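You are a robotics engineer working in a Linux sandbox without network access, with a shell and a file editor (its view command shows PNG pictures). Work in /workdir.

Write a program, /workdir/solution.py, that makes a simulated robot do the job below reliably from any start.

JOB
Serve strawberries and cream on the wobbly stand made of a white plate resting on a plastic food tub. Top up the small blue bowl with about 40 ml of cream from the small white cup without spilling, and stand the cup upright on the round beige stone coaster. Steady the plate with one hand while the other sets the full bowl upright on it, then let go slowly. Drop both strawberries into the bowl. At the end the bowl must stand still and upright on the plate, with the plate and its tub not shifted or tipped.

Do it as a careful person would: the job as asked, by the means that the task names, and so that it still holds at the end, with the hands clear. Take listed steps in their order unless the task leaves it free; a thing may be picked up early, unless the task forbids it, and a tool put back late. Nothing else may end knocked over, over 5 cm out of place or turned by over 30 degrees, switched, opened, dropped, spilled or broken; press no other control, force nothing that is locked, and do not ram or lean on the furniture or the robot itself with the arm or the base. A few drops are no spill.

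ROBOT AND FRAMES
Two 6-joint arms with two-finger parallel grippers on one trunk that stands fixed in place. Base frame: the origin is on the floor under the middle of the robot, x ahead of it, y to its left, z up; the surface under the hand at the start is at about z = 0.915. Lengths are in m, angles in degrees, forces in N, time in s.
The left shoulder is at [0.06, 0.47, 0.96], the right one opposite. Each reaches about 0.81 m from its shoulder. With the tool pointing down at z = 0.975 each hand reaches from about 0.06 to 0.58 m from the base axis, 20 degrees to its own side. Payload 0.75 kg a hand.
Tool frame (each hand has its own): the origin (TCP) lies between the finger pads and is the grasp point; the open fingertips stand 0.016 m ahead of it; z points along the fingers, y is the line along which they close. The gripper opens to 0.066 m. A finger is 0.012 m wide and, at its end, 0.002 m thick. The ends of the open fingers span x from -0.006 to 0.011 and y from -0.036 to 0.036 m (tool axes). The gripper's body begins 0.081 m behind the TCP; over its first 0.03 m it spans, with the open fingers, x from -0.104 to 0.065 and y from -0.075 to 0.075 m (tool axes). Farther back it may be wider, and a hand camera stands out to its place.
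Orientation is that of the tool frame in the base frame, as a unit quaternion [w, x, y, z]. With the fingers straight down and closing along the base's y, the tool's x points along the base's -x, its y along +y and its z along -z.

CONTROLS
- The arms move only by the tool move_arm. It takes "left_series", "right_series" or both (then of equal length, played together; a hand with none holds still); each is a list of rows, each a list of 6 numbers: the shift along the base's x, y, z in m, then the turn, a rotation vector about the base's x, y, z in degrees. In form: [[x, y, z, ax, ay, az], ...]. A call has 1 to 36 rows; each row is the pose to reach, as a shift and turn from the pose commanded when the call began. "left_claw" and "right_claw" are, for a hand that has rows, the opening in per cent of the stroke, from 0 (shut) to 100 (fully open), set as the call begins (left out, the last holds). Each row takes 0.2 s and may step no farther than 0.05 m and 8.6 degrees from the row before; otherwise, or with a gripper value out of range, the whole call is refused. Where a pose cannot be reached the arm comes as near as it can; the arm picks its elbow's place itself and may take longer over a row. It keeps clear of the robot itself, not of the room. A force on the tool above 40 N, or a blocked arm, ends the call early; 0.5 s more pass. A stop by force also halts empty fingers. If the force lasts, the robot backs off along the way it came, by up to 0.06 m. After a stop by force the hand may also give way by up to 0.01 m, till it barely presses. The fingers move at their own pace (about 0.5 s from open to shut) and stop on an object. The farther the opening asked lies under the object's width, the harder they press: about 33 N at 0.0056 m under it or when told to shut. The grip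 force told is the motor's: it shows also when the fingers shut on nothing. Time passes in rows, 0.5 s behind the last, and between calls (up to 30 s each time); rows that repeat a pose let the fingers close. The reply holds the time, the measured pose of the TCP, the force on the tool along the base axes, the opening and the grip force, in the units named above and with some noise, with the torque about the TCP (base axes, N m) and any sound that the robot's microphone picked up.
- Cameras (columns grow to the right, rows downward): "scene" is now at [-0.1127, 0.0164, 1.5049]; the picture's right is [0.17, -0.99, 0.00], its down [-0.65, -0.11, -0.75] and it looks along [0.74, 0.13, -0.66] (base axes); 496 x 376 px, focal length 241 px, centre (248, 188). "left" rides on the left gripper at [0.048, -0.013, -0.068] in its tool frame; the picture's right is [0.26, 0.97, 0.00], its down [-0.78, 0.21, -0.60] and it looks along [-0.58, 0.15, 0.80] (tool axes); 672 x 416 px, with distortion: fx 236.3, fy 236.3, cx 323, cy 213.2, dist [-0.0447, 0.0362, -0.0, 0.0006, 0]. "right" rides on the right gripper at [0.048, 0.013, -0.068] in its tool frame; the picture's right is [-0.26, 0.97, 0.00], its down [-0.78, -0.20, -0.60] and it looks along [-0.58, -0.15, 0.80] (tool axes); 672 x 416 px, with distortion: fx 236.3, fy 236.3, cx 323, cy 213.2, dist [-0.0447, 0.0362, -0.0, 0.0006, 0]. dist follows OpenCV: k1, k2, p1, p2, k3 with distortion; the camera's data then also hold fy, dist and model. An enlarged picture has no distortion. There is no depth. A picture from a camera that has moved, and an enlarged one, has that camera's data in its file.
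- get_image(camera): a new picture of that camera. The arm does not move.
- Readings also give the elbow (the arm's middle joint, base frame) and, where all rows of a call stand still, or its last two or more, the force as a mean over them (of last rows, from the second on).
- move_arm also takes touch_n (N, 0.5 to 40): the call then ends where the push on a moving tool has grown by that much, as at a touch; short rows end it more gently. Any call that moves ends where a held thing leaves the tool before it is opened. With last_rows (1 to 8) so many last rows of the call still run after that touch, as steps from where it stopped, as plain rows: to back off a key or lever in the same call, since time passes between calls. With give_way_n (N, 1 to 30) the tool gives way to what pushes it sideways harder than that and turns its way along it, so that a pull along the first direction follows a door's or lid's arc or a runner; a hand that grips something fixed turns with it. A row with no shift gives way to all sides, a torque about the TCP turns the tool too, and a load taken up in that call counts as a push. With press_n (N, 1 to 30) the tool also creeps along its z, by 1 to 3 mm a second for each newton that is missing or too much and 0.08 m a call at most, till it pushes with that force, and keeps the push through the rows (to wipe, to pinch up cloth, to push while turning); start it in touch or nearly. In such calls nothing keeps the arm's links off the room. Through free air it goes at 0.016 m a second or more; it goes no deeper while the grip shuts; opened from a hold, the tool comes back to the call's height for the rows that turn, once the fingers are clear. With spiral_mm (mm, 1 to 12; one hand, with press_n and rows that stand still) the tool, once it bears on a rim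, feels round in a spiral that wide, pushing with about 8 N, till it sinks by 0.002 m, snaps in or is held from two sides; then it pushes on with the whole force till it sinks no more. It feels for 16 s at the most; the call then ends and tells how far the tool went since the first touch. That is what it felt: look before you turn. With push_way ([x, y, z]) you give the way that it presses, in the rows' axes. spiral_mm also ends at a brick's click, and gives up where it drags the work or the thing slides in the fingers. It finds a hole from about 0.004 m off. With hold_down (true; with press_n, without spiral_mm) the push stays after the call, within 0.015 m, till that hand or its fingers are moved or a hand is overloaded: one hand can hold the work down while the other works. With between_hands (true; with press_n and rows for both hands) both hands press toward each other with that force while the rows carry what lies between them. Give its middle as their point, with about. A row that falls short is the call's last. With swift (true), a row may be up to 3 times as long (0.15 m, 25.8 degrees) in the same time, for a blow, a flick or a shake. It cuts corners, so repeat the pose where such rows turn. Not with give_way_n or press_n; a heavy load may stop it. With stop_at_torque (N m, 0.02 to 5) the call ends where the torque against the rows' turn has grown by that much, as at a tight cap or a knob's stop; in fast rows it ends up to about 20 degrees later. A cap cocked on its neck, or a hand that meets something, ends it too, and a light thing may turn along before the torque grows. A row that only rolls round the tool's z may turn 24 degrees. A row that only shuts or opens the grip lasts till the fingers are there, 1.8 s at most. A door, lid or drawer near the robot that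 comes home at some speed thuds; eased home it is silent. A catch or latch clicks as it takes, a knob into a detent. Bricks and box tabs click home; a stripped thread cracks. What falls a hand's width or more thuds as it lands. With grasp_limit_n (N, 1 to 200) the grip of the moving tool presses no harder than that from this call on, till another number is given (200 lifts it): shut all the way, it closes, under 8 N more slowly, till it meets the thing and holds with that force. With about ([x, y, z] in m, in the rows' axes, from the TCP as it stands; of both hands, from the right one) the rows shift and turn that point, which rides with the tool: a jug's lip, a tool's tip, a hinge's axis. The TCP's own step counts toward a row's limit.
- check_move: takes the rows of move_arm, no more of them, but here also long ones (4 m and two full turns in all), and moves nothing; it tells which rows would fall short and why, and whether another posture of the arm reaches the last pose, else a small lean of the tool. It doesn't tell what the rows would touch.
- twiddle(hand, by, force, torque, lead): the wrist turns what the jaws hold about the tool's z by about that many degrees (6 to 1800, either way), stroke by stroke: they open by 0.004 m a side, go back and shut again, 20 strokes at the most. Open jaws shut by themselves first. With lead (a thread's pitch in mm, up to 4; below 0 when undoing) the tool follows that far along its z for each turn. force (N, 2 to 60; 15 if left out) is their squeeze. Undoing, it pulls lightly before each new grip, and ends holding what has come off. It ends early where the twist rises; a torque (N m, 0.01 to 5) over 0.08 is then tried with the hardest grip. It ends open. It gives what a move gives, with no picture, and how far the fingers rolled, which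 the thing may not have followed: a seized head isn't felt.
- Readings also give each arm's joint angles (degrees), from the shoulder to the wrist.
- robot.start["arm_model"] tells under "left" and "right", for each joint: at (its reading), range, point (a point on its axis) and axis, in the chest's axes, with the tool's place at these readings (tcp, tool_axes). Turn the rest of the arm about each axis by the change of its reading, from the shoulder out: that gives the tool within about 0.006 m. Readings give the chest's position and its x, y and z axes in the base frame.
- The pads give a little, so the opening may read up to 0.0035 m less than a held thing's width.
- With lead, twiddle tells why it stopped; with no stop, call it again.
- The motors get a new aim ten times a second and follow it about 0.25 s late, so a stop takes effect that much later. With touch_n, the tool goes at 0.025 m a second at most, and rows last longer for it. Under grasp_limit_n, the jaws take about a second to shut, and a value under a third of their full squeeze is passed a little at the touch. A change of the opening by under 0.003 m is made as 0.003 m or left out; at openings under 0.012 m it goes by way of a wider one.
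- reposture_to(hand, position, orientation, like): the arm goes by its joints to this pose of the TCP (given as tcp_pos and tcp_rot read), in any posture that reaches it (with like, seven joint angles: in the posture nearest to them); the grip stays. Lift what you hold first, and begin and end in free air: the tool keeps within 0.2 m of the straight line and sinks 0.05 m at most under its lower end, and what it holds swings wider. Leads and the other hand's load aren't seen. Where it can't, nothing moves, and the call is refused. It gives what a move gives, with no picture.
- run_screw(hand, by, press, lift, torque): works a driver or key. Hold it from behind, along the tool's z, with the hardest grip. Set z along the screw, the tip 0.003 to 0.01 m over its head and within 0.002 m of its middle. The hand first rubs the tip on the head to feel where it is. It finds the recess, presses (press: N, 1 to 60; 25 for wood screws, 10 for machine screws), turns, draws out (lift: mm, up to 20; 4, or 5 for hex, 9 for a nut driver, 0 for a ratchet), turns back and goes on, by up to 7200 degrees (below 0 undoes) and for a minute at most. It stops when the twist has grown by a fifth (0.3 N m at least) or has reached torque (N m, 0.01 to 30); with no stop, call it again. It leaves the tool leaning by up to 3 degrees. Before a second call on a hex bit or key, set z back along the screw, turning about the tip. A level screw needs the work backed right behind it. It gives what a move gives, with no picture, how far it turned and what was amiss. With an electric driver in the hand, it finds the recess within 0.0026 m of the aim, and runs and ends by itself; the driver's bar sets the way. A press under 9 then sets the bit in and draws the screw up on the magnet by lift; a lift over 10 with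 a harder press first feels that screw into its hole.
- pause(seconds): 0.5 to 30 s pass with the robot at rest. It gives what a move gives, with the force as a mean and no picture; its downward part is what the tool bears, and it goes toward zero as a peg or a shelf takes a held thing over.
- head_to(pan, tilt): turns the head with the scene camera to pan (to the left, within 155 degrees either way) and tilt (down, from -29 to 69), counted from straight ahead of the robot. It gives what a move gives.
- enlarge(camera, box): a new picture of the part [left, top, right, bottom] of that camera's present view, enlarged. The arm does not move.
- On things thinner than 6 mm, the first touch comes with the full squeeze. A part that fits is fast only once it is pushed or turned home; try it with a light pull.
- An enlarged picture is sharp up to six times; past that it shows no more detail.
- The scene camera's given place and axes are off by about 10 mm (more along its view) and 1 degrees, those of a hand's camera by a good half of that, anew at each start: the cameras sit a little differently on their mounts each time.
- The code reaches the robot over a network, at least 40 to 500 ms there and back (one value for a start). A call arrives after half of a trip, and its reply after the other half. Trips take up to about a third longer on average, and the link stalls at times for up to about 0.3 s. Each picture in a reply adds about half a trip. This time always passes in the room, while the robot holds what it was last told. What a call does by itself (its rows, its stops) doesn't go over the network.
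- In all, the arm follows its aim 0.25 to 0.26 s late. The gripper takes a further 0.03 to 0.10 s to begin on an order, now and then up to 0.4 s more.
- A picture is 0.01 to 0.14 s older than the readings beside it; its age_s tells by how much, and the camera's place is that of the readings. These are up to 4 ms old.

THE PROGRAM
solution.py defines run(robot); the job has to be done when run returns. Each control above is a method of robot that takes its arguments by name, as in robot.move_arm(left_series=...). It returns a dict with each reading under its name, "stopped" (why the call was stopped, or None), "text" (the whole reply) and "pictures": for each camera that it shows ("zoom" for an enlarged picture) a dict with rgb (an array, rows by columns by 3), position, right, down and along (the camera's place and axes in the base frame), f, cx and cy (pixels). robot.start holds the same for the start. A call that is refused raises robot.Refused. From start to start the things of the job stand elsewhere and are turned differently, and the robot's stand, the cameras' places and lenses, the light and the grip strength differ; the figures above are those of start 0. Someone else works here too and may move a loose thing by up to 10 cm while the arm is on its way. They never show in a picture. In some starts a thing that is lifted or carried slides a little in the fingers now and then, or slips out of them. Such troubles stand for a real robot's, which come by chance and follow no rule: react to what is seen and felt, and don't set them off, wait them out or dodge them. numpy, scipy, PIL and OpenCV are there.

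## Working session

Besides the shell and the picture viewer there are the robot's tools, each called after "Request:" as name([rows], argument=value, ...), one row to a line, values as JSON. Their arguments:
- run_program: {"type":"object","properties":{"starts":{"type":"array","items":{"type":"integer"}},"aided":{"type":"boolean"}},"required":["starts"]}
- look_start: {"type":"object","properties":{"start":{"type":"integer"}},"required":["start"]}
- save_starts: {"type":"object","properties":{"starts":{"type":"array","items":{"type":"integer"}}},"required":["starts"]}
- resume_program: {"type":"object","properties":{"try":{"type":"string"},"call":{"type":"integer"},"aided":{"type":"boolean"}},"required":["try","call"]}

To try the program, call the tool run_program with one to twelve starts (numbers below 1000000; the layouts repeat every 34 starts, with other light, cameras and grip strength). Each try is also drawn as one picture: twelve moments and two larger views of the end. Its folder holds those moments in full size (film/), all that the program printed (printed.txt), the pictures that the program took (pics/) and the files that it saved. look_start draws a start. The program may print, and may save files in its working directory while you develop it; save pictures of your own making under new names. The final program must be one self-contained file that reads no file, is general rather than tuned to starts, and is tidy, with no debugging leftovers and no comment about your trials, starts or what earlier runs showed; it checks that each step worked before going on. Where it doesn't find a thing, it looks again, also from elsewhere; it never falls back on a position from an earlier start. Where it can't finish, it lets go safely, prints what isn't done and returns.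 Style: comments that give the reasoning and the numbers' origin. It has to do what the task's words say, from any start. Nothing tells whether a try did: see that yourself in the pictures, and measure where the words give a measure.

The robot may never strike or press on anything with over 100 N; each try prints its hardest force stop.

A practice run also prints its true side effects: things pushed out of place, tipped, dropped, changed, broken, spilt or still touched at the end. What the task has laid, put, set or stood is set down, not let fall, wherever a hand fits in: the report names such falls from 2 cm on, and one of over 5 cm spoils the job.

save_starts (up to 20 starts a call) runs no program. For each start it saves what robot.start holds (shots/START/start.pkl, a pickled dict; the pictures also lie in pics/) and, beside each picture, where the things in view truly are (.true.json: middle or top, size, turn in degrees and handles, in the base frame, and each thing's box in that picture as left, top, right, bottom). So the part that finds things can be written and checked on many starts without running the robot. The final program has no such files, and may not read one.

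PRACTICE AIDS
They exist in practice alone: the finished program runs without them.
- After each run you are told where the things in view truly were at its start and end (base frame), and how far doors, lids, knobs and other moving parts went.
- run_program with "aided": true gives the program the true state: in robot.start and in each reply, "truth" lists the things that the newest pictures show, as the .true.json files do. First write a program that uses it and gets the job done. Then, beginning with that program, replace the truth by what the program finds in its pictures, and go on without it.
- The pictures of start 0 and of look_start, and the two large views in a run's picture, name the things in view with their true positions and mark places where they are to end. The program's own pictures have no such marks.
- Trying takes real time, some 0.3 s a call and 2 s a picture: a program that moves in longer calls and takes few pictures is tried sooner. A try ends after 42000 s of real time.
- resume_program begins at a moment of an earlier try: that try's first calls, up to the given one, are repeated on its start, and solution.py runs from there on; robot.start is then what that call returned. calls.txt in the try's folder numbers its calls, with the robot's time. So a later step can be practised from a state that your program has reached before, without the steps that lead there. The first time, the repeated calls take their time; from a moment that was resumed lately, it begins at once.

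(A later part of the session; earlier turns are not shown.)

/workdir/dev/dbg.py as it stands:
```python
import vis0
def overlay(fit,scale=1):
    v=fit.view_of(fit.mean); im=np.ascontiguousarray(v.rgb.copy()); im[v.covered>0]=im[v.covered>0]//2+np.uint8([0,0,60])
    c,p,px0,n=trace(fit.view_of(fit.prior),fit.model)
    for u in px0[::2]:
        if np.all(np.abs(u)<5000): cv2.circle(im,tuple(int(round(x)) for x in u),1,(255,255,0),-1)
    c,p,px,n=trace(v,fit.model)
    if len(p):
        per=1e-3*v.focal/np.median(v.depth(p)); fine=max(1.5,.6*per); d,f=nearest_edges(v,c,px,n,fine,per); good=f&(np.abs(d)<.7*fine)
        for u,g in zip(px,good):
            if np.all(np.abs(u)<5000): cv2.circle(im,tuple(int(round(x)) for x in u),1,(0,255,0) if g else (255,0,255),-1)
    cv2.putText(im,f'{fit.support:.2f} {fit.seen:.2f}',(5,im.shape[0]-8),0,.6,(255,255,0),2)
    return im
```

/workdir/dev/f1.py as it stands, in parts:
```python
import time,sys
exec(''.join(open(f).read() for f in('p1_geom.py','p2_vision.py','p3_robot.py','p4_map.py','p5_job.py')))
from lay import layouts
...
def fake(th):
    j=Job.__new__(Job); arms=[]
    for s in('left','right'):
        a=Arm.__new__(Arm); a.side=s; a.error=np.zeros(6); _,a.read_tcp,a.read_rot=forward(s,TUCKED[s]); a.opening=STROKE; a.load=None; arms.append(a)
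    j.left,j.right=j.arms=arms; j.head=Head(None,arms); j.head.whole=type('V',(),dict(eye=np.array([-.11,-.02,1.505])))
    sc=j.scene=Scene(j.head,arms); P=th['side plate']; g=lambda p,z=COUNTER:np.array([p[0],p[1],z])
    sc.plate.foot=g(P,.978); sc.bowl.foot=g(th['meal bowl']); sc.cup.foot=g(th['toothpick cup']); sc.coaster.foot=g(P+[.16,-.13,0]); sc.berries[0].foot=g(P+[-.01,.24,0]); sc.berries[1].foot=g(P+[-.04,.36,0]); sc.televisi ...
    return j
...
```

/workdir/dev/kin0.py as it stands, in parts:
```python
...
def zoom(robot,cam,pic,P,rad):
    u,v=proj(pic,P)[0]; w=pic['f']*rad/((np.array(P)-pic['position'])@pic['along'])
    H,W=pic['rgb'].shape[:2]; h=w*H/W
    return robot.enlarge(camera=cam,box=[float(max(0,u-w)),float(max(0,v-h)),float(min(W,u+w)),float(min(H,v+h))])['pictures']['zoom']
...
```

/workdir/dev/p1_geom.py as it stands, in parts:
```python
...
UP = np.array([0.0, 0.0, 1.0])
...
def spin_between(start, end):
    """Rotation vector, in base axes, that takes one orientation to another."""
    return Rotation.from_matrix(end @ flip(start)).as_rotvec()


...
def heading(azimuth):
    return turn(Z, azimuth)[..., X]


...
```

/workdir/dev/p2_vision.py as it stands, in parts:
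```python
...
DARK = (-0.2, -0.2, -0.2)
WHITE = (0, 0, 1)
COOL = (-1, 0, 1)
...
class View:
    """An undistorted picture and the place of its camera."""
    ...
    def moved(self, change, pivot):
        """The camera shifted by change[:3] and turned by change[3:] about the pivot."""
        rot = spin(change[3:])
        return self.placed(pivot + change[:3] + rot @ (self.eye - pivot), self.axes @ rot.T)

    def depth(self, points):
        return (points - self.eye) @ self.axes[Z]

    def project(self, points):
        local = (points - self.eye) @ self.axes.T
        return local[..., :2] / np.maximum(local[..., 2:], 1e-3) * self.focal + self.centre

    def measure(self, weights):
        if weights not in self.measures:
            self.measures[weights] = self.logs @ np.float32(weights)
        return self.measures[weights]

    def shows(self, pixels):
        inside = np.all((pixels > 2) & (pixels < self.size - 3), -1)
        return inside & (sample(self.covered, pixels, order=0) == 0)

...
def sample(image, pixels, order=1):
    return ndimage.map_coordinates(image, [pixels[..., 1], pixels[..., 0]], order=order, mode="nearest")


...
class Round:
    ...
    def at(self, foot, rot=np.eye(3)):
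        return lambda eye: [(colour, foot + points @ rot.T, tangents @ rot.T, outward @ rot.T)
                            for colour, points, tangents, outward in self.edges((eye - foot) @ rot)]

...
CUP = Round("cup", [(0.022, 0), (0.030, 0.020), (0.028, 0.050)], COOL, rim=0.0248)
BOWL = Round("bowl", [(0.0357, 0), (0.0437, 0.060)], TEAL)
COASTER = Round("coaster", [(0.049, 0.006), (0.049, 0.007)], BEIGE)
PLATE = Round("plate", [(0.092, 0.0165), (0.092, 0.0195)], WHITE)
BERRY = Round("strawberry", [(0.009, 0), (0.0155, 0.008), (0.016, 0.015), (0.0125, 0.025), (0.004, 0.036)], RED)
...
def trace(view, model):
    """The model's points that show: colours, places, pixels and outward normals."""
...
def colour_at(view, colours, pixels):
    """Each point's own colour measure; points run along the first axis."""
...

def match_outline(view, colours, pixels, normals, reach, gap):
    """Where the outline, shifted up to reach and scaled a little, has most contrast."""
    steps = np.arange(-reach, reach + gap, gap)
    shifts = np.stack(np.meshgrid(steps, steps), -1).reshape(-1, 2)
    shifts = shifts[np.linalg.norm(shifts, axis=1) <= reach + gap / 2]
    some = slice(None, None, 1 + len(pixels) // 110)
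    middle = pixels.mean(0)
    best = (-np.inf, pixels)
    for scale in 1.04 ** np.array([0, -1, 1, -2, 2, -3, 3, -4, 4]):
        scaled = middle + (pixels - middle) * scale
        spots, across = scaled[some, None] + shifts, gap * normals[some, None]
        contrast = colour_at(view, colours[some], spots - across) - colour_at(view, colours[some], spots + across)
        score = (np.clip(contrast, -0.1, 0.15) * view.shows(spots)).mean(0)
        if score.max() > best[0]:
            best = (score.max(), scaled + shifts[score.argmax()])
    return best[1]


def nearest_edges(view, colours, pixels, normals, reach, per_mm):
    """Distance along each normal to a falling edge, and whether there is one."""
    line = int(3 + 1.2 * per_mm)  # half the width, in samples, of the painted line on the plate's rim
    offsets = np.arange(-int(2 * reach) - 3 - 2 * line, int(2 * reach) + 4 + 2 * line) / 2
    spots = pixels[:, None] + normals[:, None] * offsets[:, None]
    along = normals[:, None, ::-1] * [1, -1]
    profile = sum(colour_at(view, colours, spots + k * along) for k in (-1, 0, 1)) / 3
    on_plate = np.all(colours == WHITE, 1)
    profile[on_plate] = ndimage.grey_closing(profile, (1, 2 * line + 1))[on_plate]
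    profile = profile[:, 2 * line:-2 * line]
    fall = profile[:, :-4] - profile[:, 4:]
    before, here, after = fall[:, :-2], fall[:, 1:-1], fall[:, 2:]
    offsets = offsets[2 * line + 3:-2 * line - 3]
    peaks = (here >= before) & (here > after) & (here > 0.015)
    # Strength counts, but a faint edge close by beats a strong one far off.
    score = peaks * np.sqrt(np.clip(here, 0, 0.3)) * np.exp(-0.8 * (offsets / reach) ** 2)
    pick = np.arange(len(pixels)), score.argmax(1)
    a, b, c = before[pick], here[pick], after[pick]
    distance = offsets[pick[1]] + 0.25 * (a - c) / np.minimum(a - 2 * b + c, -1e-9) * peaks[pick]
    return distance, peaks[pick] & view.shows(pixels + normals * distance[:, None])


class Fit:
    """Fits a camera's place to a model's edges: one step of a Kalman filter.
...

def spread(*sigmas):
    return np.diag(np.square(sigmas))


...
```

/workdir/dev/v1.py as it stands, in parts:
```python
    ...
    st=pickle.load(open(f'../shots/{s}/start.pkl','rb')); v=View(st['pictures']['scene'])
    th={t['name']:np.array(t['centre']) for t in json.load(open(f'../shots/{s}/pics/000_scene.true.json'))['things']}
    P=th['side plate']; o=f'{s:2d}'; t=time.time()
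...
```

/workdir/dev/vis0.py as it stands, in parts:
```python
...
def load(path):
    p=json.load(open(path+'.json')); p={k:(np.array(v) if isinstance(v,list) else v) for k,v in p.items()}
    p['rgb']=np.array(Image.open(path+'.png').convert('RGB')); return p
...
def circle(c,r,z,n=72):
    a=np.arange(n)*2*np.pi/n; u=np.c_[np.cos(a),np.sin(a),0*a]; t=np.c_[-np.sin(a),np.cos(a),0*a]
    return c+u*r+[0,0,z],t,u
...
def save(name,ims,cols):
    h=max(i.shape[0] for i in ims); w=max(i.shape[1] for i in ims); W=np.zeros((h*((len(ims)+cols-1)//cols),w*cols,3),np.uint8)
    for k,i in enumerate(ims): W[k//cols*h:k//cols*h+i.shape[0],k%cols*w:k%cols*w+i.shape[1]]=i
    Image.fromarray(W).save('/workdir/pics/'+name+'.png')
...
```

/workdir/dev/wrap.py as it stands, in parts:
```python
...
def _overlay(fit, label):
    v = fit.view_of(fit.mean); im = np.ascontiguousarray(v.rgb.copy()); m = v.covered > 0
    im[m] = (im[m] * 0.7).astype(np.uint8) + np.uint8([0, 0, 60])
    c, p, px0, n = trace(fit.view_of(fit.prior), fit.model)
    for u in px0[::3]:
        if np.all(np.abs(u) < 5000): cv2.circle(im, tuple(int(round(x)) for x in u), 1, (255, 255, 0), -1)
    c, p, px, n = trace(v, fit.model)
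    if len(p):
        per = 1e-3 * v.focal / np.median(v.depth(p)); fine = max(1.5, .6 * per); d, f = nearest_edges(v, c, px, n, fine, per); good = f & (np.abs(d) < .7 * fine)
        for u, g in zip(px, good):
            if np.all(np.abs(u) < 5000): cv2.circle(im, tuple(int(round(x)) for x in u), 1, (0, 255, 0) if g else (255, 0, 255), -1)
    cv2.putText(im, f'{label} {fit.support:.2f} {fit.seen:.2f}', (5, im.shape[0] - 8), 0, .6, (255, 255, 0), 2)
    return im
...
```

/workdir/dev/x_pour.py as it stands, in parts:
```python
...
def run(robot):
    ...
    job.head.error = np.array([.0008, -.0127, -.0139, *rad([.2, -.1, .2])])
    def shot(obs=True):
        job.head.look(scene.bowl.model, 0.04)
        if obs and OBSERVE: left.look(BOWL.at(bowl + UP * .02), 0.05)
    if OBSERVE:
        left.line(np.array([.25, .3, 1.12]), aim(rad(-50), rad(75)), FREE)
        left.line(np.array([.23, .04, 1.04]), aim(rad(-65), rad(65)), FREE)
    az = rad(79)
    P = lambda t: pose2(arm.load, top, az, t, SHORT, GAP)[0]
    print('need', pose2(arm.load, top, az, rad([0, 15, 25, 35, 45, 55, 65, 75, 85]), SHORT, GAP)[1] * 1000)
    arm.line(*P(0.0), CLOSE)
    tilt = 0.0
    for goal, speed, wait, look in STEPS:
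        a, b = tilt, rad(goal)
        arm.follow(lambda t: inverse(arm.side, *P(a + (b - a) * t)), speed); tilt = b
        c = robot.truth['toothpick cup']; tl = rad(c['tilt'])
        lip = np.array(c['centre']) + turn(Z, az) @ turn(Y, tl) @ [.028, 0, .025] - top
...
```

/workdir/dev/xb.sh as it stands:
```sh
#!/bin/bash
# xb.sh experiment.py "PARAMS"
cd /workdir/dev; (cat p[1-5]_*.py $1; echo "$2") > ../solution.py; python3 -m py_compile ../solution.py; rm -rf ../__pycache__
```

```bash
cd /workdir/dev; cat > v4.py <<'E'
import os,pickle,json,glob,time
exec(open('p1_geom.py').read()+open('p2_vision.py').read()+open('dbg.py').read())
np.set_printoptions(precision=2,suppress=True,linewidth=200)
def truth(s,name):
    d=json.load(open(f'../shots/{s}/pics/000_scene.true.json')); d=d if isinstance(d,list) else d['things']
    return [np.array(t['centre']) for t in d if name in t['name']]
ims=[]
cases=[(s,f'../runs/007_start{s}/pics/011_zoom') for s in (0,5,6,10,12,30)]+[(16,'../runs/009_start16/pics/011_zoom'),(16,'../runs/009_start16/pics/066_zoom')]
for s,n in cases:
    v=View(vis0.load(n)); p=truth(s,'side plate')[0]; p[2]=.978
    if 'z'in n and n.endswith('066_zoom'):
        f=Fit(lambda x:v.moved(x,v.eye),PLATE.at(p),np.zeros(6),spread(.02,.02,.02,.05,.05,.05),60)
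    else:
        f=Fit(lambda x:v.moved(x,v.eye),PLATE.at(p),np.zeros(6),spread(.02,.02,.015,.02,.02,.02),.03*v.focal/v.depth(p))
    w=f.view_of(f.mean); a=np.radians(np.arange(0,360,1.0)); r=np.arange(.080,.104,.0002)
    px=w.project(p+heading(a)[None]*r[:,None,None]+UP*.019)
    un=np.stack([sample(v.rgb[...,k].astype(float),px) for k in range(3)],-1).astype(np.uint8)
    def g(c,lo,hi): return np.repeat(np.clip((sample(v.measure(c),px)-np.median(sample(v.measure(c),px)[:10])-lo)/(hi-lo)*255,0,255).astype(np.uint8)[...,None],3,2)
    im=np.hstack([un,g(WHITE,-.8,.1),g(COOL,-.4,.1),g((-1,.5,.5),-.3,.1)]); im[60,::6]=[255,0,0]
    ims.append(im); print(s,f.support,f.mean[:3]*1000)
cv2.imwrite('../pics/a.png',np.vstack(ims)[...,::-1])
E
python3 v4.py
```

```text
0 0.9285714285714286 [-2.7  -7.68  9.24]Traceback (most recent call last):
  File "/workdir/dev/v4.py", line 10, in <module>
    v=View(vis0.load(n)); p=truth(s,'side plate')[0]; p[2]=.978
           ~~~~~~~~~^^^
  File "/workdir/dev/vis0.py", line 6, in load
    p=json.load(open(path+'.json')); p={k:(np.array(v) if isinstance(v,list) else v) for k,v in p.items()}
                ~~~~^^^^^^^^^^^^^^
FileNotFoundError: [Errno 2] No such file or directory: '../runs/007_start5/pics/011_zoom.json'
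```

View /workdir/pics/a.png

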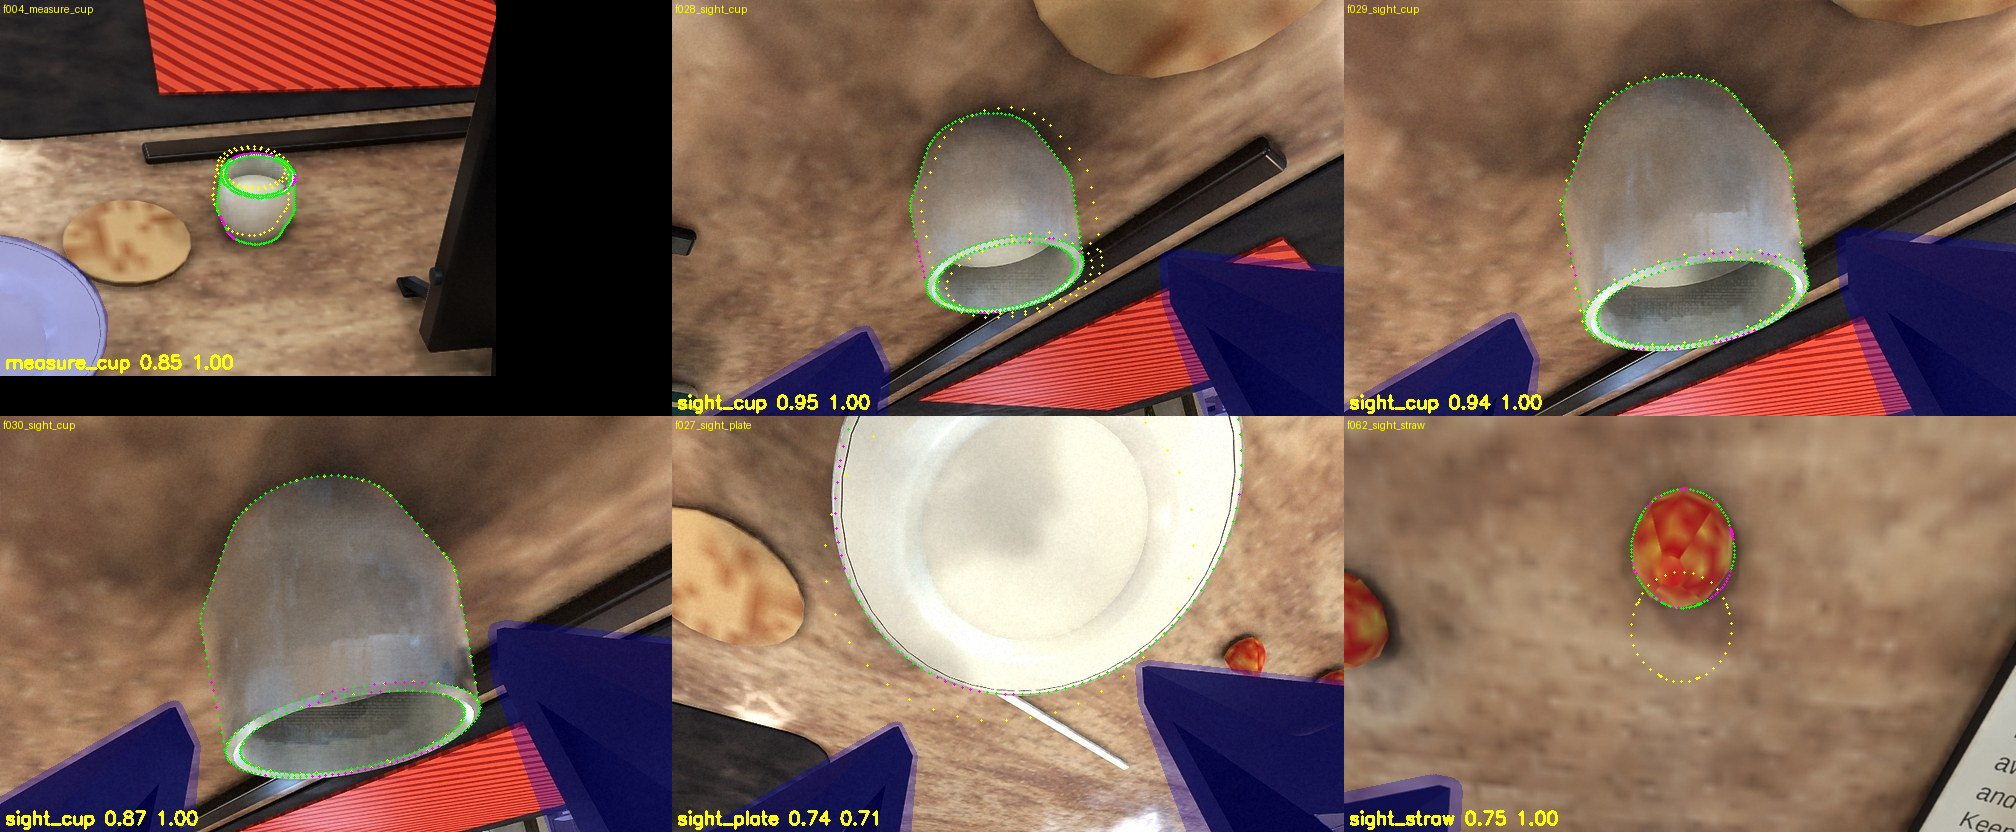

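```bash
cd /workdir/dev; sed -i "s|cases=\[(s,f'../runs/007_start{s}/pics/011_zoom')|cases=[(s,sorted(glob.glob(f'../runs/007_start{s}/pics/*zoom.png'))[0][:-4])|" v4.py; python3 v4.py
```

```text
0 0.9285714285714286 [-2.7  -7.68  9.24]
5 0.8061224489795918 [-26.43  -1.65   2.53]
6 0.8673469387755102 [-26.09  -6.59  10.59]
10 0.6122448979591837 [-20.07   5.01  24.96]
12 0.7040816326530612 [-13.73  -1.64  26.78]
30 0.8588235294117647 [17.12  1.98 -7.38]
16 0.9897959183673469 [-13.73  -2.29  -2.61]
16 0.6197183098591549 [-12.    -6.22  25.72]
```

View /workdir/pics/a.png

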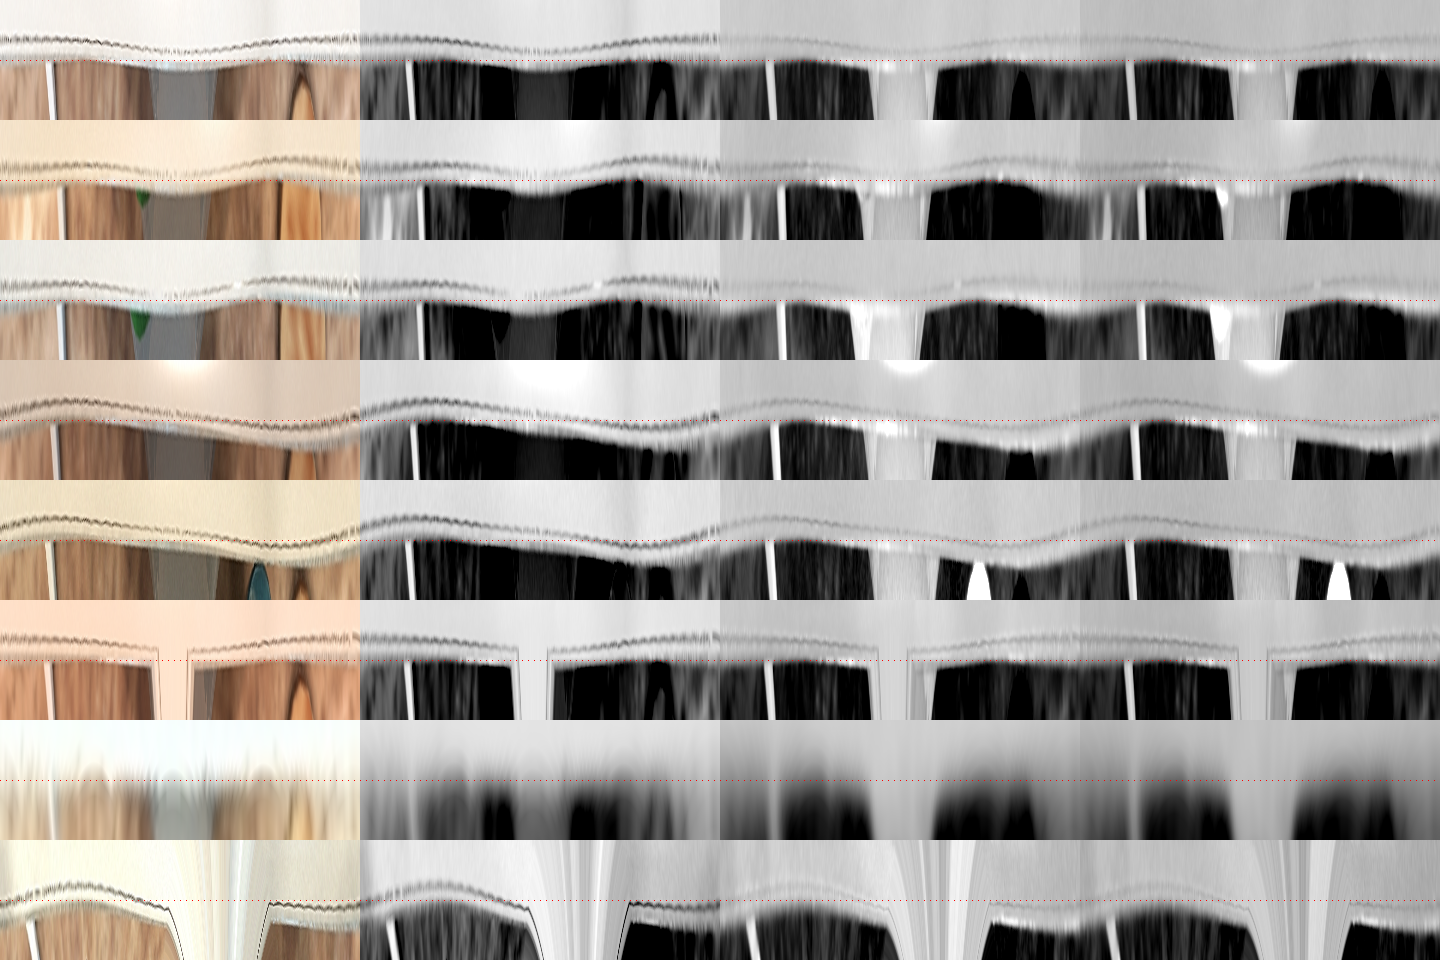

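```bash
cd /workdir/dev; sed -e 's/P = lambda t: pose2(arm.load, top, az/P = lambda t: pose2(arm.load, top + [0, -.085, 0], az/' -e "s/    arm.line(np.array(\[.39, -.15, 1.08\]).*/    arm.line(arm.tcp, aim(az, rad(50)), FREE); job.head.look(CUP.at(arm.load_pose()[0]), .02)/" x_pour.py > x_pour2.py; ./xb.sh x_pour2.py "OBSERVE=False; SHORT=.0; GAP=.006; STEPS=[(22,.10,0,False),(68,.14,1,False),(15,.14,2,False)]"
```

```text
(no output)
```

Request:
resume_program(try="009_start16", call=87, aided=true)

```text
start 16: the program ran to its end; ended at 131 s after 16 calls; force stops 0; side effects: spilled 34 ml or g; toothpick cup is still touched; something was spilt; picture: runs/013_start16/film.png
truly, at the start (base frame, m): toothpick cup middle [0.581, -0.221, 0.94], turned 24.0 degrees; meal bowl middle [0.302, -0.12, 0.945], turned 88.0 degrees; sandstone coaster middle [0.57, -0.12, 0.918], turned 90.0 degrees; side plate middle [0.41, 0.01, 0.988], turned 90.0 degrees; hulled strawberry middle [0.37, 0.37, 0.933], turned 90.0 degrees; hulled strawberry middle [0.4, 0.25, 0.933], turned 90.0 degrees; bread roll middle [0.448, 0.58, 0.962]; lid middle [0.41, 0.01, 0.973], turned 90.0 degrees; food tub middle [0.41, 0.01, 0.945], turned 90.0 degrees; crossword book middle [0.45, 0.585, 0.921], turned 78.0 degrees; coupon book middle [0.455, 0.615, 0.937], turned 74.0 degrees
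truly, at the end (base frame, m): toothpick cup middle [0.295, -0.237, 1.007], turned 139.0 degrees; meal bowl middle [0.302, -0.12, 0.945], turned 88.0 degrees; sandstone coaster middle [0.57, -0.12, 0.918], turned 90.0 degrees; side plate middle [0.41, 0.01, 0.988], turned 90.0 degrees; hulled strawberry middle [0.37, 0.37, 0.933], turned 90.0 degrees; hulled strawberry middle [0.4, 0.25, 0.933], turned 90.0 degrees; television power button middle [0.41, -0.294, 1.005], slid to -0.0 (shut 0.0, open 0.002); food tub middle [0.41, 0.01, 0.945], turned 90.0 degrees; bread roll middle [0.448, 0.58, 0.962]; television cord middle [0.336, -0.542, 0.933]; crossword book middle [0.45, 0.585, 0.921], turned 78.0 degrees; coupon book middle [0.455, 0.615, 0.937], turned 74.0 degrees; television middle [0.41, -0.585, 1.093], turned 90.0 degrees; island linen top drawer middle [0.49, -0.4, 0.735], slid to 0.0 (shut 0.0, open 0.4); back scratcher middle [0.685, -0.384, 0.94], turned 91.0 degrees; television plug middle [0.305, -0.674, 0.994], turned -180.0 degrees
truly, parts that move: island linen top drawer slides from 0 (shut) to 400 (open) mm: 0 at the start, 0 to 0 on the way, 0 at the end; television power button slides from 0 (shut) to 2 (open) mm: -0 at the start, -0 to -0 on the way, -0 at the end
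error [-1.   2.  -5.4]
need [56.  48.4 44.1 40.3 36.7 29.7 21.5 14.   7.3]
115.2 goal 22 tilt 23 lip (along, across, up) [-85.  -19.4  45.1] real 64
119.1 goal 68 tilt 69 lip (along, across, up) [-83.8 -20.7  23.8] real 154
125.0 goal 15 tilt 16 lip (along, across, up) [-84.9 -18.   49.3] real 247
levels [27.5 27.4 27.1 26.9 27.1 27.4 27.5 27.2 27.  27.1 27.5 27.6 27.2 27.2 27.3 27.6 27.6 27.3 27.3 27.4 27.7 27.6 27.4 27.4 27.5 27.7 27.7 27.5 27.5 27.5 27.9 27.8 27.7 27.6 27.7 27.8 27.8 27.4 27.3
 27.4 27.8 27.7 27.4 27.1 27.3]
real 273
```

```bash
cd /workdir/dev
cat > v5.py <<'E'
import os,sys,pickle,json,glob,time
exec(open('p1_geom.py').read()+open('p2_vision.py').read()+open('dbg.py').read())
np.set_printoptions(precision=1,suppress=True,linewidth=200)
def truth(s,name):
    d=json.load(open(f'../shots/{s}/pics/000_scene.true.json')); d=d if isinstance(d,list) else d['things']
    return [np.array(t['centre']) for t in d if name in t['name']]
def foot(s,T,k=0):
    L=truth(s,{PLATE:'side plate',CUP:'toothpick cup',BOWL:'meal bowl',COASTER:'coaster',BERRY:'strawberry'}[T])
    if not L: return None
    p=sorted(L,key=lambda p:p[1])[k]; p[2]=.978 if T is PLATE else .915; return p
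def zooms(s): return [n[:-4] for n in sorted(glob.glob(f'../runs/007_start{s}/pics/*zoom.png'))]
rng=np.random.default_rng(0)
def test(label,s,n,T,p,hand,sd=.008,k=6):
    v=View(vis0.load(n)); res=[]
    def fit(w,search):
        if hand: return Fit(lambda x:w.moved(x,w.eye+w.axes[2]*.08),T.at(p),np.zeros(6),spread(.015,.015,.012,.05,.05,.05),search*w.focal/w.depth(p))
        return Fit(lambda x:w.moved(x,w.eye),T.at(p),np.zeros(6),spread(.03,.03,.012,.017,.017,.017),search*w.focal/w.depth(p))
    t=time.time(); f=fit(v,.05); t=time.time()-t; base=f.view_of(f.mean)
    best=f
    for i in range(k):
        g=fit(base.moved(np.r_[rng.normal(0,sd,3),rng.normal(0,.02 if hand else .003,3)],base.eye),.03); res.append(g)
        if g.support>best.support: best=g
    d=[np.linalg.norm(g.view_of(g.mean).eye-p)*1000 for g in res]
    print(f'{label:8s}{s:3d} first {f.support:.2f}/{f.seen:.2f} again',np.array([g.support*100 for g in res]).round().astype(int),'dist',np.array(d)-np.linalg.norm(v.eye-p)*1000,f'{t:.2f}s')
    return overlay(min(res,key=lambda g:g.support))
ims=[]; which=sys.argv[1]
R='../runs/009_start16/pics/'; Z9=[n[:-4] for n in sorted(glob.glob(R+'*zoom.png'))]
if 'p' in which:
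    for s in (0,5,6,10,12,30): ims.append(test('plate',s,zooms(s)[0],PLATE,foot(s,PLATE),0))
    ims.append(test('plate',16,R+'012_zoom',PLATE,foot(16,PLATE),0))
    ims.append(test('plateH',16,R+'066_zoom',PLATE,foot(16,PLATE),1))
    ims.append(test('plateH',16,R+'213_zoom',PLATE,foot(16,PLATE),1))
if 'a' in which:
    for s in (0,5,6,10,12,30):
        for T in (CUP,BOWL,COASTER):
            if foot(s,T) is not None: ims.append(test(T.name,s,zooms(s)[1],T,foot(s,T),0,k=3))
if 'b' in which:
    for s in (0,5,6,10,12,30): ims.append(test('berryH',s,zooms(s)[-1],BERRY,foot(s,BERRY),1,k=3))
if 'h' in which:
    for n in ('070','076','079'): ims.append(test('cupH',16,R+n+'_zoom',CUP,foot(16,CUP),1,sd=.004))
    for n,T in(('007_zoom',CUP),('012_zoom',CUP),('021_zoom',BOWL)): ims.append(test(T.name+'H',0,'../runs/006_start0/pics/'+n,T,foot(0,T),1,sd=.004))
vis0.save('a',ims,3)
E
python3 v5.py p
```

```text
plate     0 first 0.92/1.00 again [92 61 71 91 61 91] dist [ 8.9 22.1 47.6  8.8 20.6  8.8] 0.23s
plate     5 first 0.81/1.00 again [81 81 66 63 81 66] dist [21.9 21.8 41.5 39.1 22.1 42.3] 0.23s
plate     6 first 0.87/1.00 again [87 88 88 88 88 88] dist [25.3 24.9 25.  24.8 24.6 25. ] 0.23s
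plate    10 first 0.90/1.00 again [62 89 90 67 89 89] dist [30.5 12.  11.9 15.4 11.9 11.9] 0.25s
plate    12 first 0.87/1.00 again [88 87 87 87 85 68] dist [ 9.8  9.9  9.9 10.2  9.7 27.2] 0.23s
plate    30 first 0.86/0.87 again [86 86 72 86 86 86] dist [-17.5 -17.6   0.3 -17.7 -17.6 -17.7] 0.24s
plate    16 first 0.98/1.00 again [98 98 98 98 98 98] dist [12.5 12.6 12.6 12.3 12.8 12.6] 0.23s
plateH   16 first 0.93/0.70 again [93 57 93 94 94 74] dist [17.6 25.6 17.6 17.7 17.6 19.9] 0.21s
plateH   16 first 0.54/0.69 again [57 54 94 94 65 53] dist [-2.7  1.9 27.4 27.3 11.5 -0.2] 0.21s
```

```bash
cd /workdir/dev; python3 - <<'E'
s=open('p2_vision.py').read()
old=s[s.index('def match_outline'):s.index('def spread(')]
new='''def match_outline(view, colours, pixels, normals, reach, gap):
    """Where the outline, shifted up to reach and scaled a little, has most contrast."""
    steps = np.arange(-int(reach / gap) - 1, int(reach / gap) + 2) * gap
    shifts = np.stack(np.meshgrid(steps, steps), -1).reshape(-1, 2)
    shifts = shifts[np.linalg.norm(shifts, axis=1) <= reach + gap / 2]
    some = slice(None, None, 1 + len(pixels) // 110)
    middle = pixels.mean(0)
    best = (-np.inf, pixels)
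    for scale in 1.035 ** np.array([0, -1, 1, -2, 2, -3, 3, -4, 4]):
        scaled = middle + (pixels - middle) * scale
        spots, across = scaled[some, None] + shifts, gap * normals[some, None]
        inner, outer, beyond = (colour_at(view, colours[some], spots + k * across) for k in (-1, 1, 2))
        contrast = inner - np.maximum(outer, beyond)  # a thin line is no outline
        score = (np.clip(contrast, -0.1, 0.2) * view.shows(spots)).mean(0)
        if score.max() > best[0]:
            best = (score.max(), scaled + shifts[score.argmax()])
    return best[1]


def nearest_edges(view, colours, pixels, normals, reach, per_mm):
    """Distance along each normal to a falling edge, and its height; that is 0 where there is none."""
    line = int(3 + 1.6 * per_mm)  # half the width, in samples, of the painted line on the plate's rim
    offsets = np.arange(-int(2 * reach) - 3 - 2 * line, int(2 * reach) + 4 + 2 * line) / 2
    spots = pixels[:, None] + normals[:, None] * offsets[:, None]
    along = normals[:, None, ::-1] * [1, -1]
    profile = sum(colour_at(view, colours, spots + k * along) for k in (-1, 0, 1)) / 3
    on_plate = np.all(colours == WHITE, 1)
    profile[on_plate] = ndimage.grey_closing(profile, (1, 2 * line + 1))[on_plate]
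    profile = profile[:, 2 * line:-2 * line]
    fall = profile[:, :-4] - profile[:, 4:]
    before, here, after = fall[:, :-2], fall[:, 1:-1], fall[:, 2:]
    offsets = offsets[2 * line + 3:-2 * line - 3]
    peaks = (here >= before) & (here > after) & (here > np.where(on_plate, 0.04, 0.015)[:, None])
    # Strength counts, but a faint edge close by beats a strong one far off.
    score = peaks * np.sqrt(np.clip(here, 0, 0.3)) * np.exp(-0.8 * (offsets / reach) ** 2)
    pick = np.arange(len(pixels)), score.argmax(1)
    a, b, c = before[pick], here[pick], after[pick]
    distance = offsets[pick[1]] + 0.25 * (a - c) / np.minimum(a - 2 * b + c, -1e-9) * peaks[pick]
    return distance, b * peaks[pick] * view.shows(pixels + normals * distance[:, None])


class Fit:
    """Fits a camera's place to a model's edges: one step of a Kalman filter.

    view_of maps a parameter vector to a placed view; mean and cov are what was
    known of it before. The outline is sought within `search` pixels.
    Afterwards `support` is the share of the `seen` points that lie on an edge.
    """

    def __init__(self, view_of, model, mean, cov, search):
        self.view_of, self.model, self.prior, self.prior_info = view_of, model, mean, np.linalg.inv(cov)
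        self.mean, self.cov, self.support, self.seen, self.score = mean, cov, 0.0, 0.0, -1.0
        view = view_of(mean)
        points = trace(view, model)[1]
        if len(points) < 12:
            return
        self.per_mm = 1e-3 * view.focal / np.median(view.depth(points))
        self.noise = max(0.4, 0.25 * self.per_mm)  # pixels; the shapes are true to about 0.25 mm
        self.fine = max(1.5, 0.6 * self.per_mm)
        gap = max(1.5, 1.3 * self.per_mm)
        # Three starts: the prior as it is, a search round it, and a finer search round the better of these.
        self.settle(mean, 1.5 * self.fine)
        self.search(mean, search, max(gap, search / 20))
        self.search(self.mean, 4 * gap, gap)

    def search(self, mean, reach, gap):
        view = self.view_of(mean)
        colours, points, pixels, normals = trace(view, self.model)
        if len(points) >= 12:
            targets = match_outline(view, colours, pixels, normals, reach, gap)
            shown = view.shows(targets)
            self.settle(self.solve(mean, points[shown], targets[shown], normals[shown], 2 * gap)[0], 3 * gap)

    def settle(self, mean, first_reach):
        """Draw the outline to ever nearer edges; keep the result if it is the best so far."""
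        for reach in np.geomspace(first_reach, self.fine, 6):
            view = self.view_of(mean)
            colours, points, pixels, normals = trace(view, self.model)
            if len(points) < 12:
                return
            distance, height = nearest_edges(view, colours, pixels, normals, reach, self.per_mm)
            found = height > 0
            if found.sum() < 10:
                return
            mean, cov = self.solve(mean, points[found], (pixels + normals * distance[:, None])[found],
                                   normals[found], reach / 3)
        shown = view.shows(pixels)
        height = height * shown * (np.abs(distance) < 0.7 * self.fine)
        score = np.sqrt(np.minimum(height, 0.15)).mean()
        if score > self.score:
            self.mean, self.cov, self.score = mean, cov, score
            self.seen, self.support = shown.mean(), np.count_nonzero(height) / max(shown.sum(), 1)

    def solve(self, mean, points, targets, normals, tolerance):
        def misses(x):
            return np.sum((self.view_of(x).project(points) - targets) * normals, 1)

        for _ in range(3):
            miss = misses(mean)
            slope = np.stack([(misses(mean + 1e-6 * e) - miss) / 1e-6 for e in np.eye(len(mean))], 1)
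            # Neighbouring points err alike, so only every fourth counts as news.
            weight = 0.25 / self.noise ** 2 / (1 + (miss / tolerance) ** 2)
            cov = np.linalg.inv(self.prior_info + slope.T @ (slope * weight[:, None]))
            mean = mean - cov @ (self.prior_info @ (mean - self.prior) + slope.T @ (weight * miss))
        return mean, cov

    def holds(self, support, seen=0.35):
        return self.support >= support and self.seen >= seen


'''
s=s.replace(old,new).replace("WHITE = (0, 0, 1)","WHITE = (-0.4, 0, 1)")
open('p2_vision.py','w').write(s)
for f in ('dbg.py','wrap.py'):
    t=open(f).read().replace("good=f&(","good=(f>0)&(").replace("good = f & (","good = (f > 0) & ("); open(f,'w').write(t)
E
python3 v5.py p
```

```text
plate     0 first 0.95/1.00 again [95 95 95 95 95 95] dist [8.7 8.5 8.4 8.6 8.5 8.6] 0.26s
plate     5 first 0.76/1.00 again [76 74 74 76 77 74] dist [21.5 21.4 21.4 22.8 21.8 21.4] 0.27s
plate     6 first 0.92/1.00 again [91 92 92 92 92 92] dist [24.4 24.1 24.2 24.  23.9 24.2] 0.25s
plate    10 first 0.87/1.00 again [87 86 87 87 87 87] dist [11.1 11.3 11.2 11.1 11.2 11.2] 0.28s
plate    12 first 0.94/1.00 again [93 93 93 95 95 93] dist [10.1 10.4 10.3 10.9 10.8 10.2] 0.28s
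plate    30 first 0.89/0.87 again [89 89 89 91 89 91] dist [-17.7 -17.8 -17.8 -17.9 -17.7 -17.9] 0.26s
plate    16 first 0.97/1.00 again [97 97 97 97 97 97] dist [12.  12.  12.  11.8 12.2 12. ] 0.26s
plateH   16 first 0.90/0.69 again [91 93 91 90 90 93] dist [17.5 17.5 17.5 17.5 17.4 17.5] 0.26s
plateH   16 first 0.60/0.71 again [54 56 87 87 87 54] dist [-3.9  1.4 27.7 27.7 27.7  0.8] 0.24s
```

View /workdir/pics/a.png

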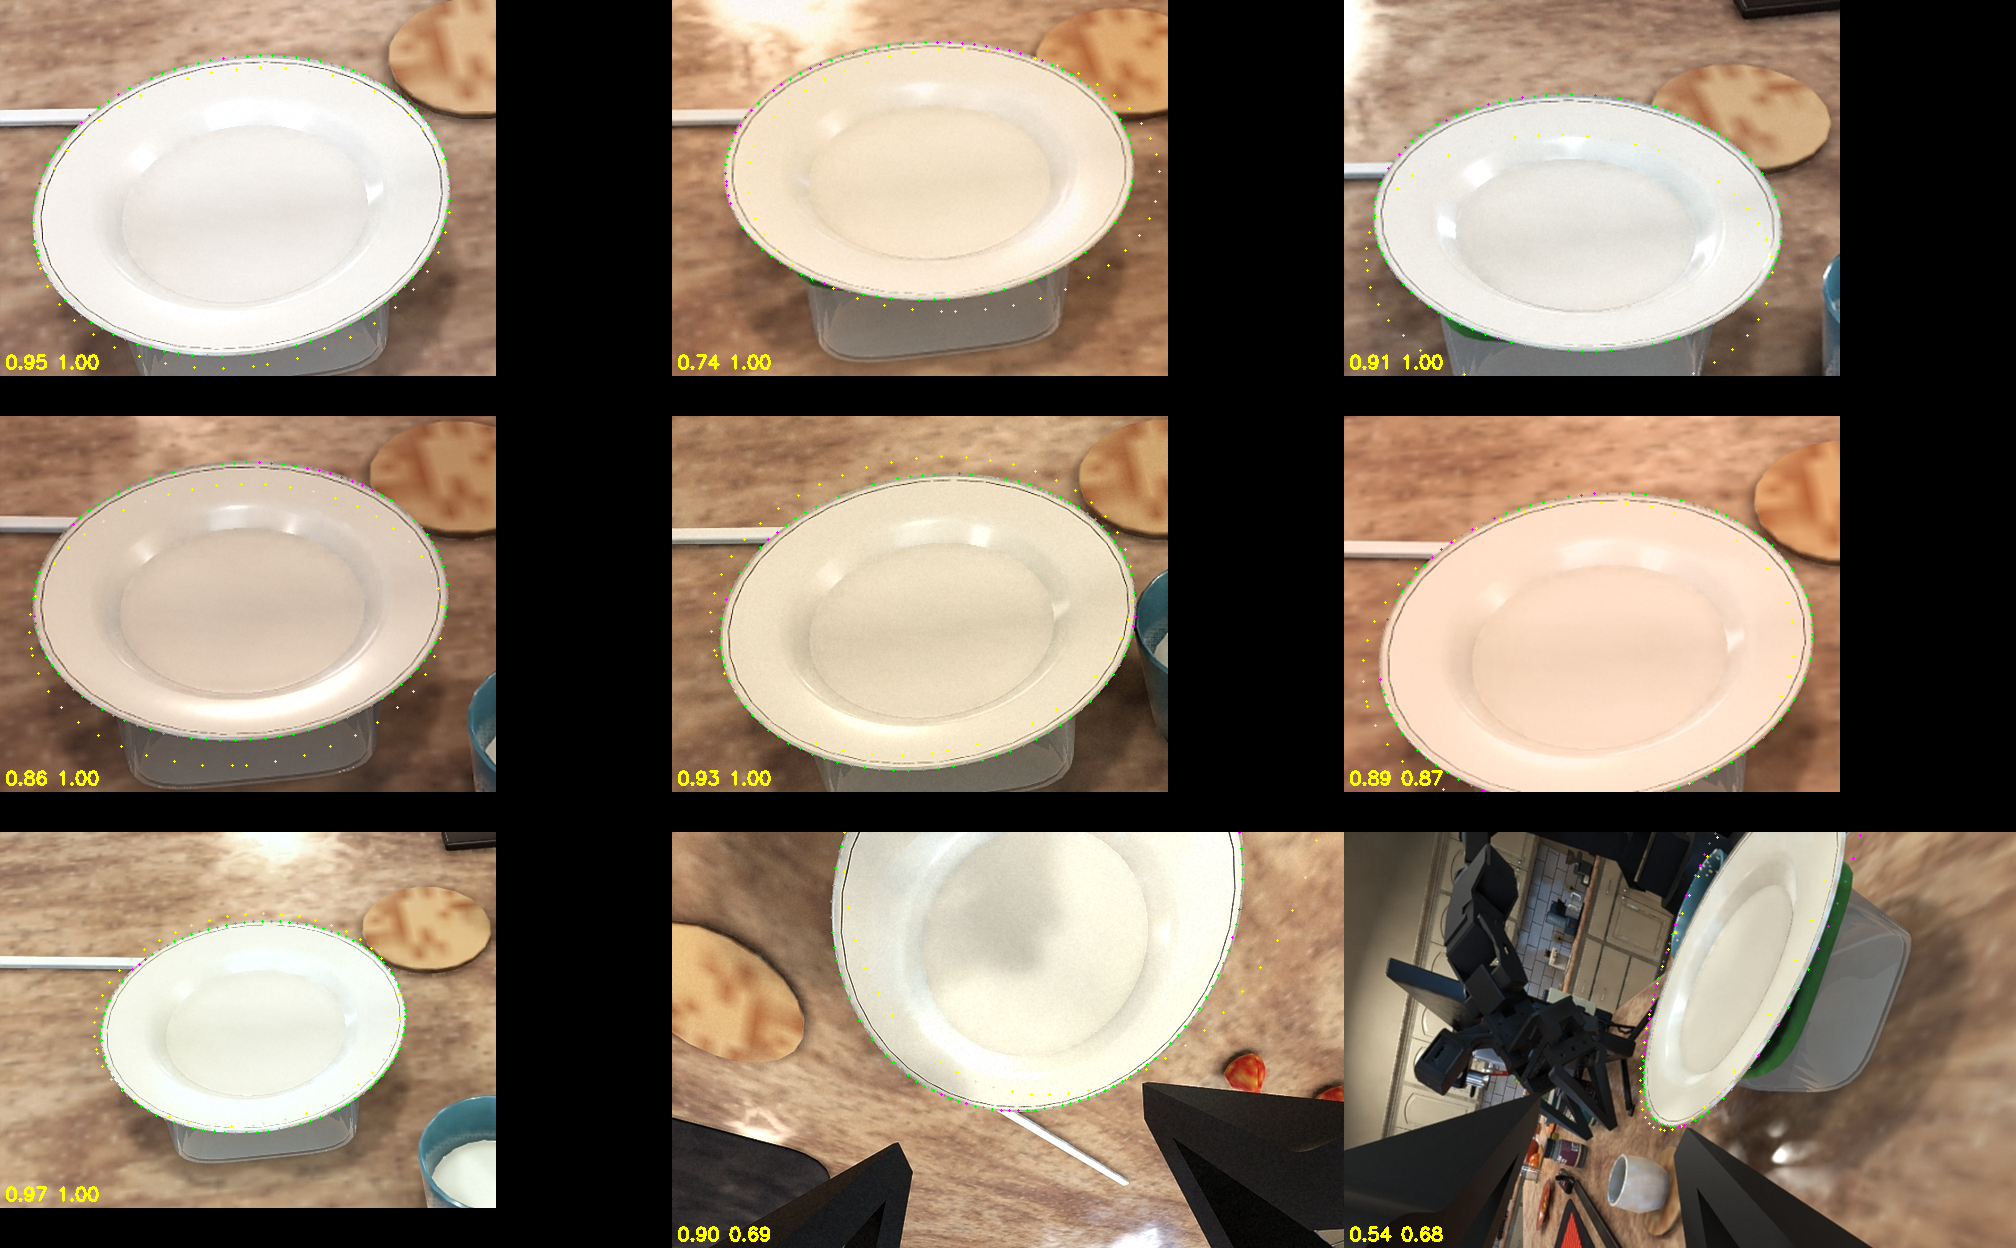

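```bash
cd /workdir/dev; cat > v6.py <<'E'
exec(open('v5.py').read().split("ims=[]; which")[0])
v=View(vis0.load('../runs/009_start16/pics/213_zoom')); p=foot(16,PLATE); print(v.eye,v.focal)
best=None
for i in range(12):
    m=np.r_[rng.normal(0,.01,3),rng.normal(0,.03,3)]; w=v.moved(m,v.eye)
    f=Fit(lambda x:w.moved(x,w.eye),PLATE.at(p),np.zeros(6),spread(.02,.02,.02,.06,.06,.06),.04*w.focal/w.depth(p))
    u=f.view_of(f.mean); print(round(f.support,2),round(f.score,3),(u.eye-v.eye)*1000,np.degrees(spin_between(v.axes.T,u.axes.T)))
    if best is None or f.score>best.score: best=f
im=overlay(best); u=best.view_of(best.mean)
for M in (CUP.at(np.array([.571,-.124,.922])),COASTER.at(foot(16,COASTER)),BOWL.at(foot(16,BOWL))):
    for q in trace(u,M)[2]: cv2.circle(im,tuple(int(x) for x in q),1,(255,0,0),-1)
vis0.save('a',[cv2.resize(im,None,fx=2,fy=2)],1)
E
python3 v6.py
```

```text
[0.5 0.2 1.1] 363.7
0.57 0.157 [ 7.6 -0.6  7.1] [-6.9 -0.7  1.3]
0.53 0.142 [10.  -6.2  3.2] [-7.5 -0.6  0.6]
0.57 0.157 [4.1 0.3 6.3] [-7.1 -0.8  2.3]
0.34 0.076 [14.5 -7.6 -3.1] [ 2.9 -1.9  2.6]
0.82 0.245 [16.2 16.  20.2] [-5.4  1.8  0.4]
0.55 0.141 [ 4.  -6.6  1.2] [-7.7 -0.9  2.2]
0.57 0.157 [0.5 3.  7.6] [-6.8 -0.9  3.3]
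0.87 0.265 [ 9.4 19.4 20.3] [-5.4  1.8  2.2]
0.59 0.161 [ 9.  -1.4  7. ] [-6.9 -0.7  0.9]
0.6 0.165 [ 7.5 -0.3  7.5] [-6.9 -0.8  1.3]
0.87 0.265 [16.4 16.1 20.3] [-5.3  1.8  0.4]
0.59 0.161 [ 8.3 -1.1  7.3] [-6.9 -0.8  1.1]
```

View /workdir/pics/a.png

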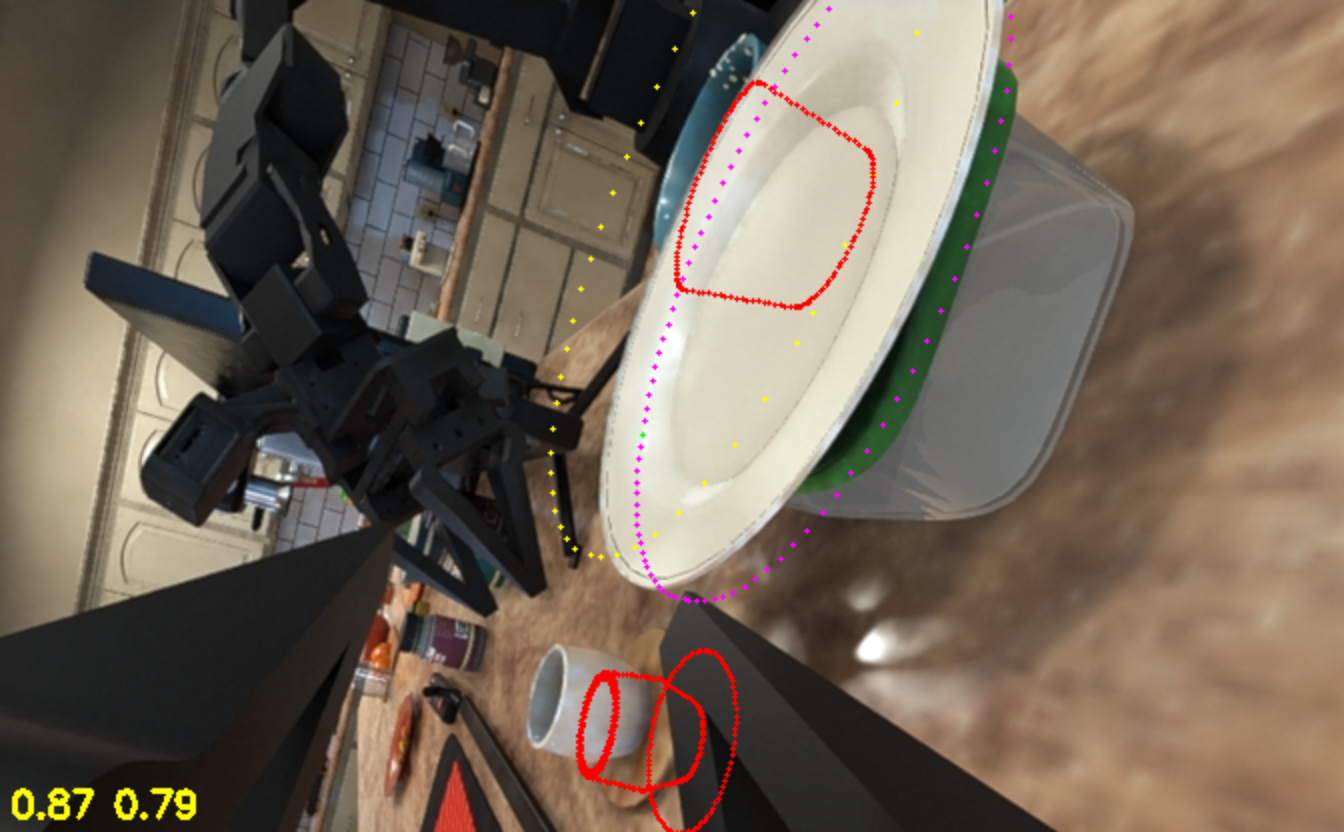

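```bash
cd /workdir/dev; sed -i 's/f=Fit(lambda x:w.moved/f=Fit(lambda x,w=w:w.moved/; s/range(12)/range(5)/' v6.py; python3 v6.py
```

```text
[0.5 0.2 1.1] 363.7
0.57 0.157 [ 7.6 -0.6  7.1] [-6.9 -0.7  1.3]
0.53 0.142 [10.  -6.2  3.2] [-7.5 -0.6  0.6]
0.57 0.157 [4.1 0.3 6.3] [-7.1 -0.8  2.3]
0.34 0.076 [14.5 -7.6 -3.1] [ 2.9 -1.9  2.6]
0.82 0.245 [16.2 16.  20.2] [-5.4  1.8  0.4]
```

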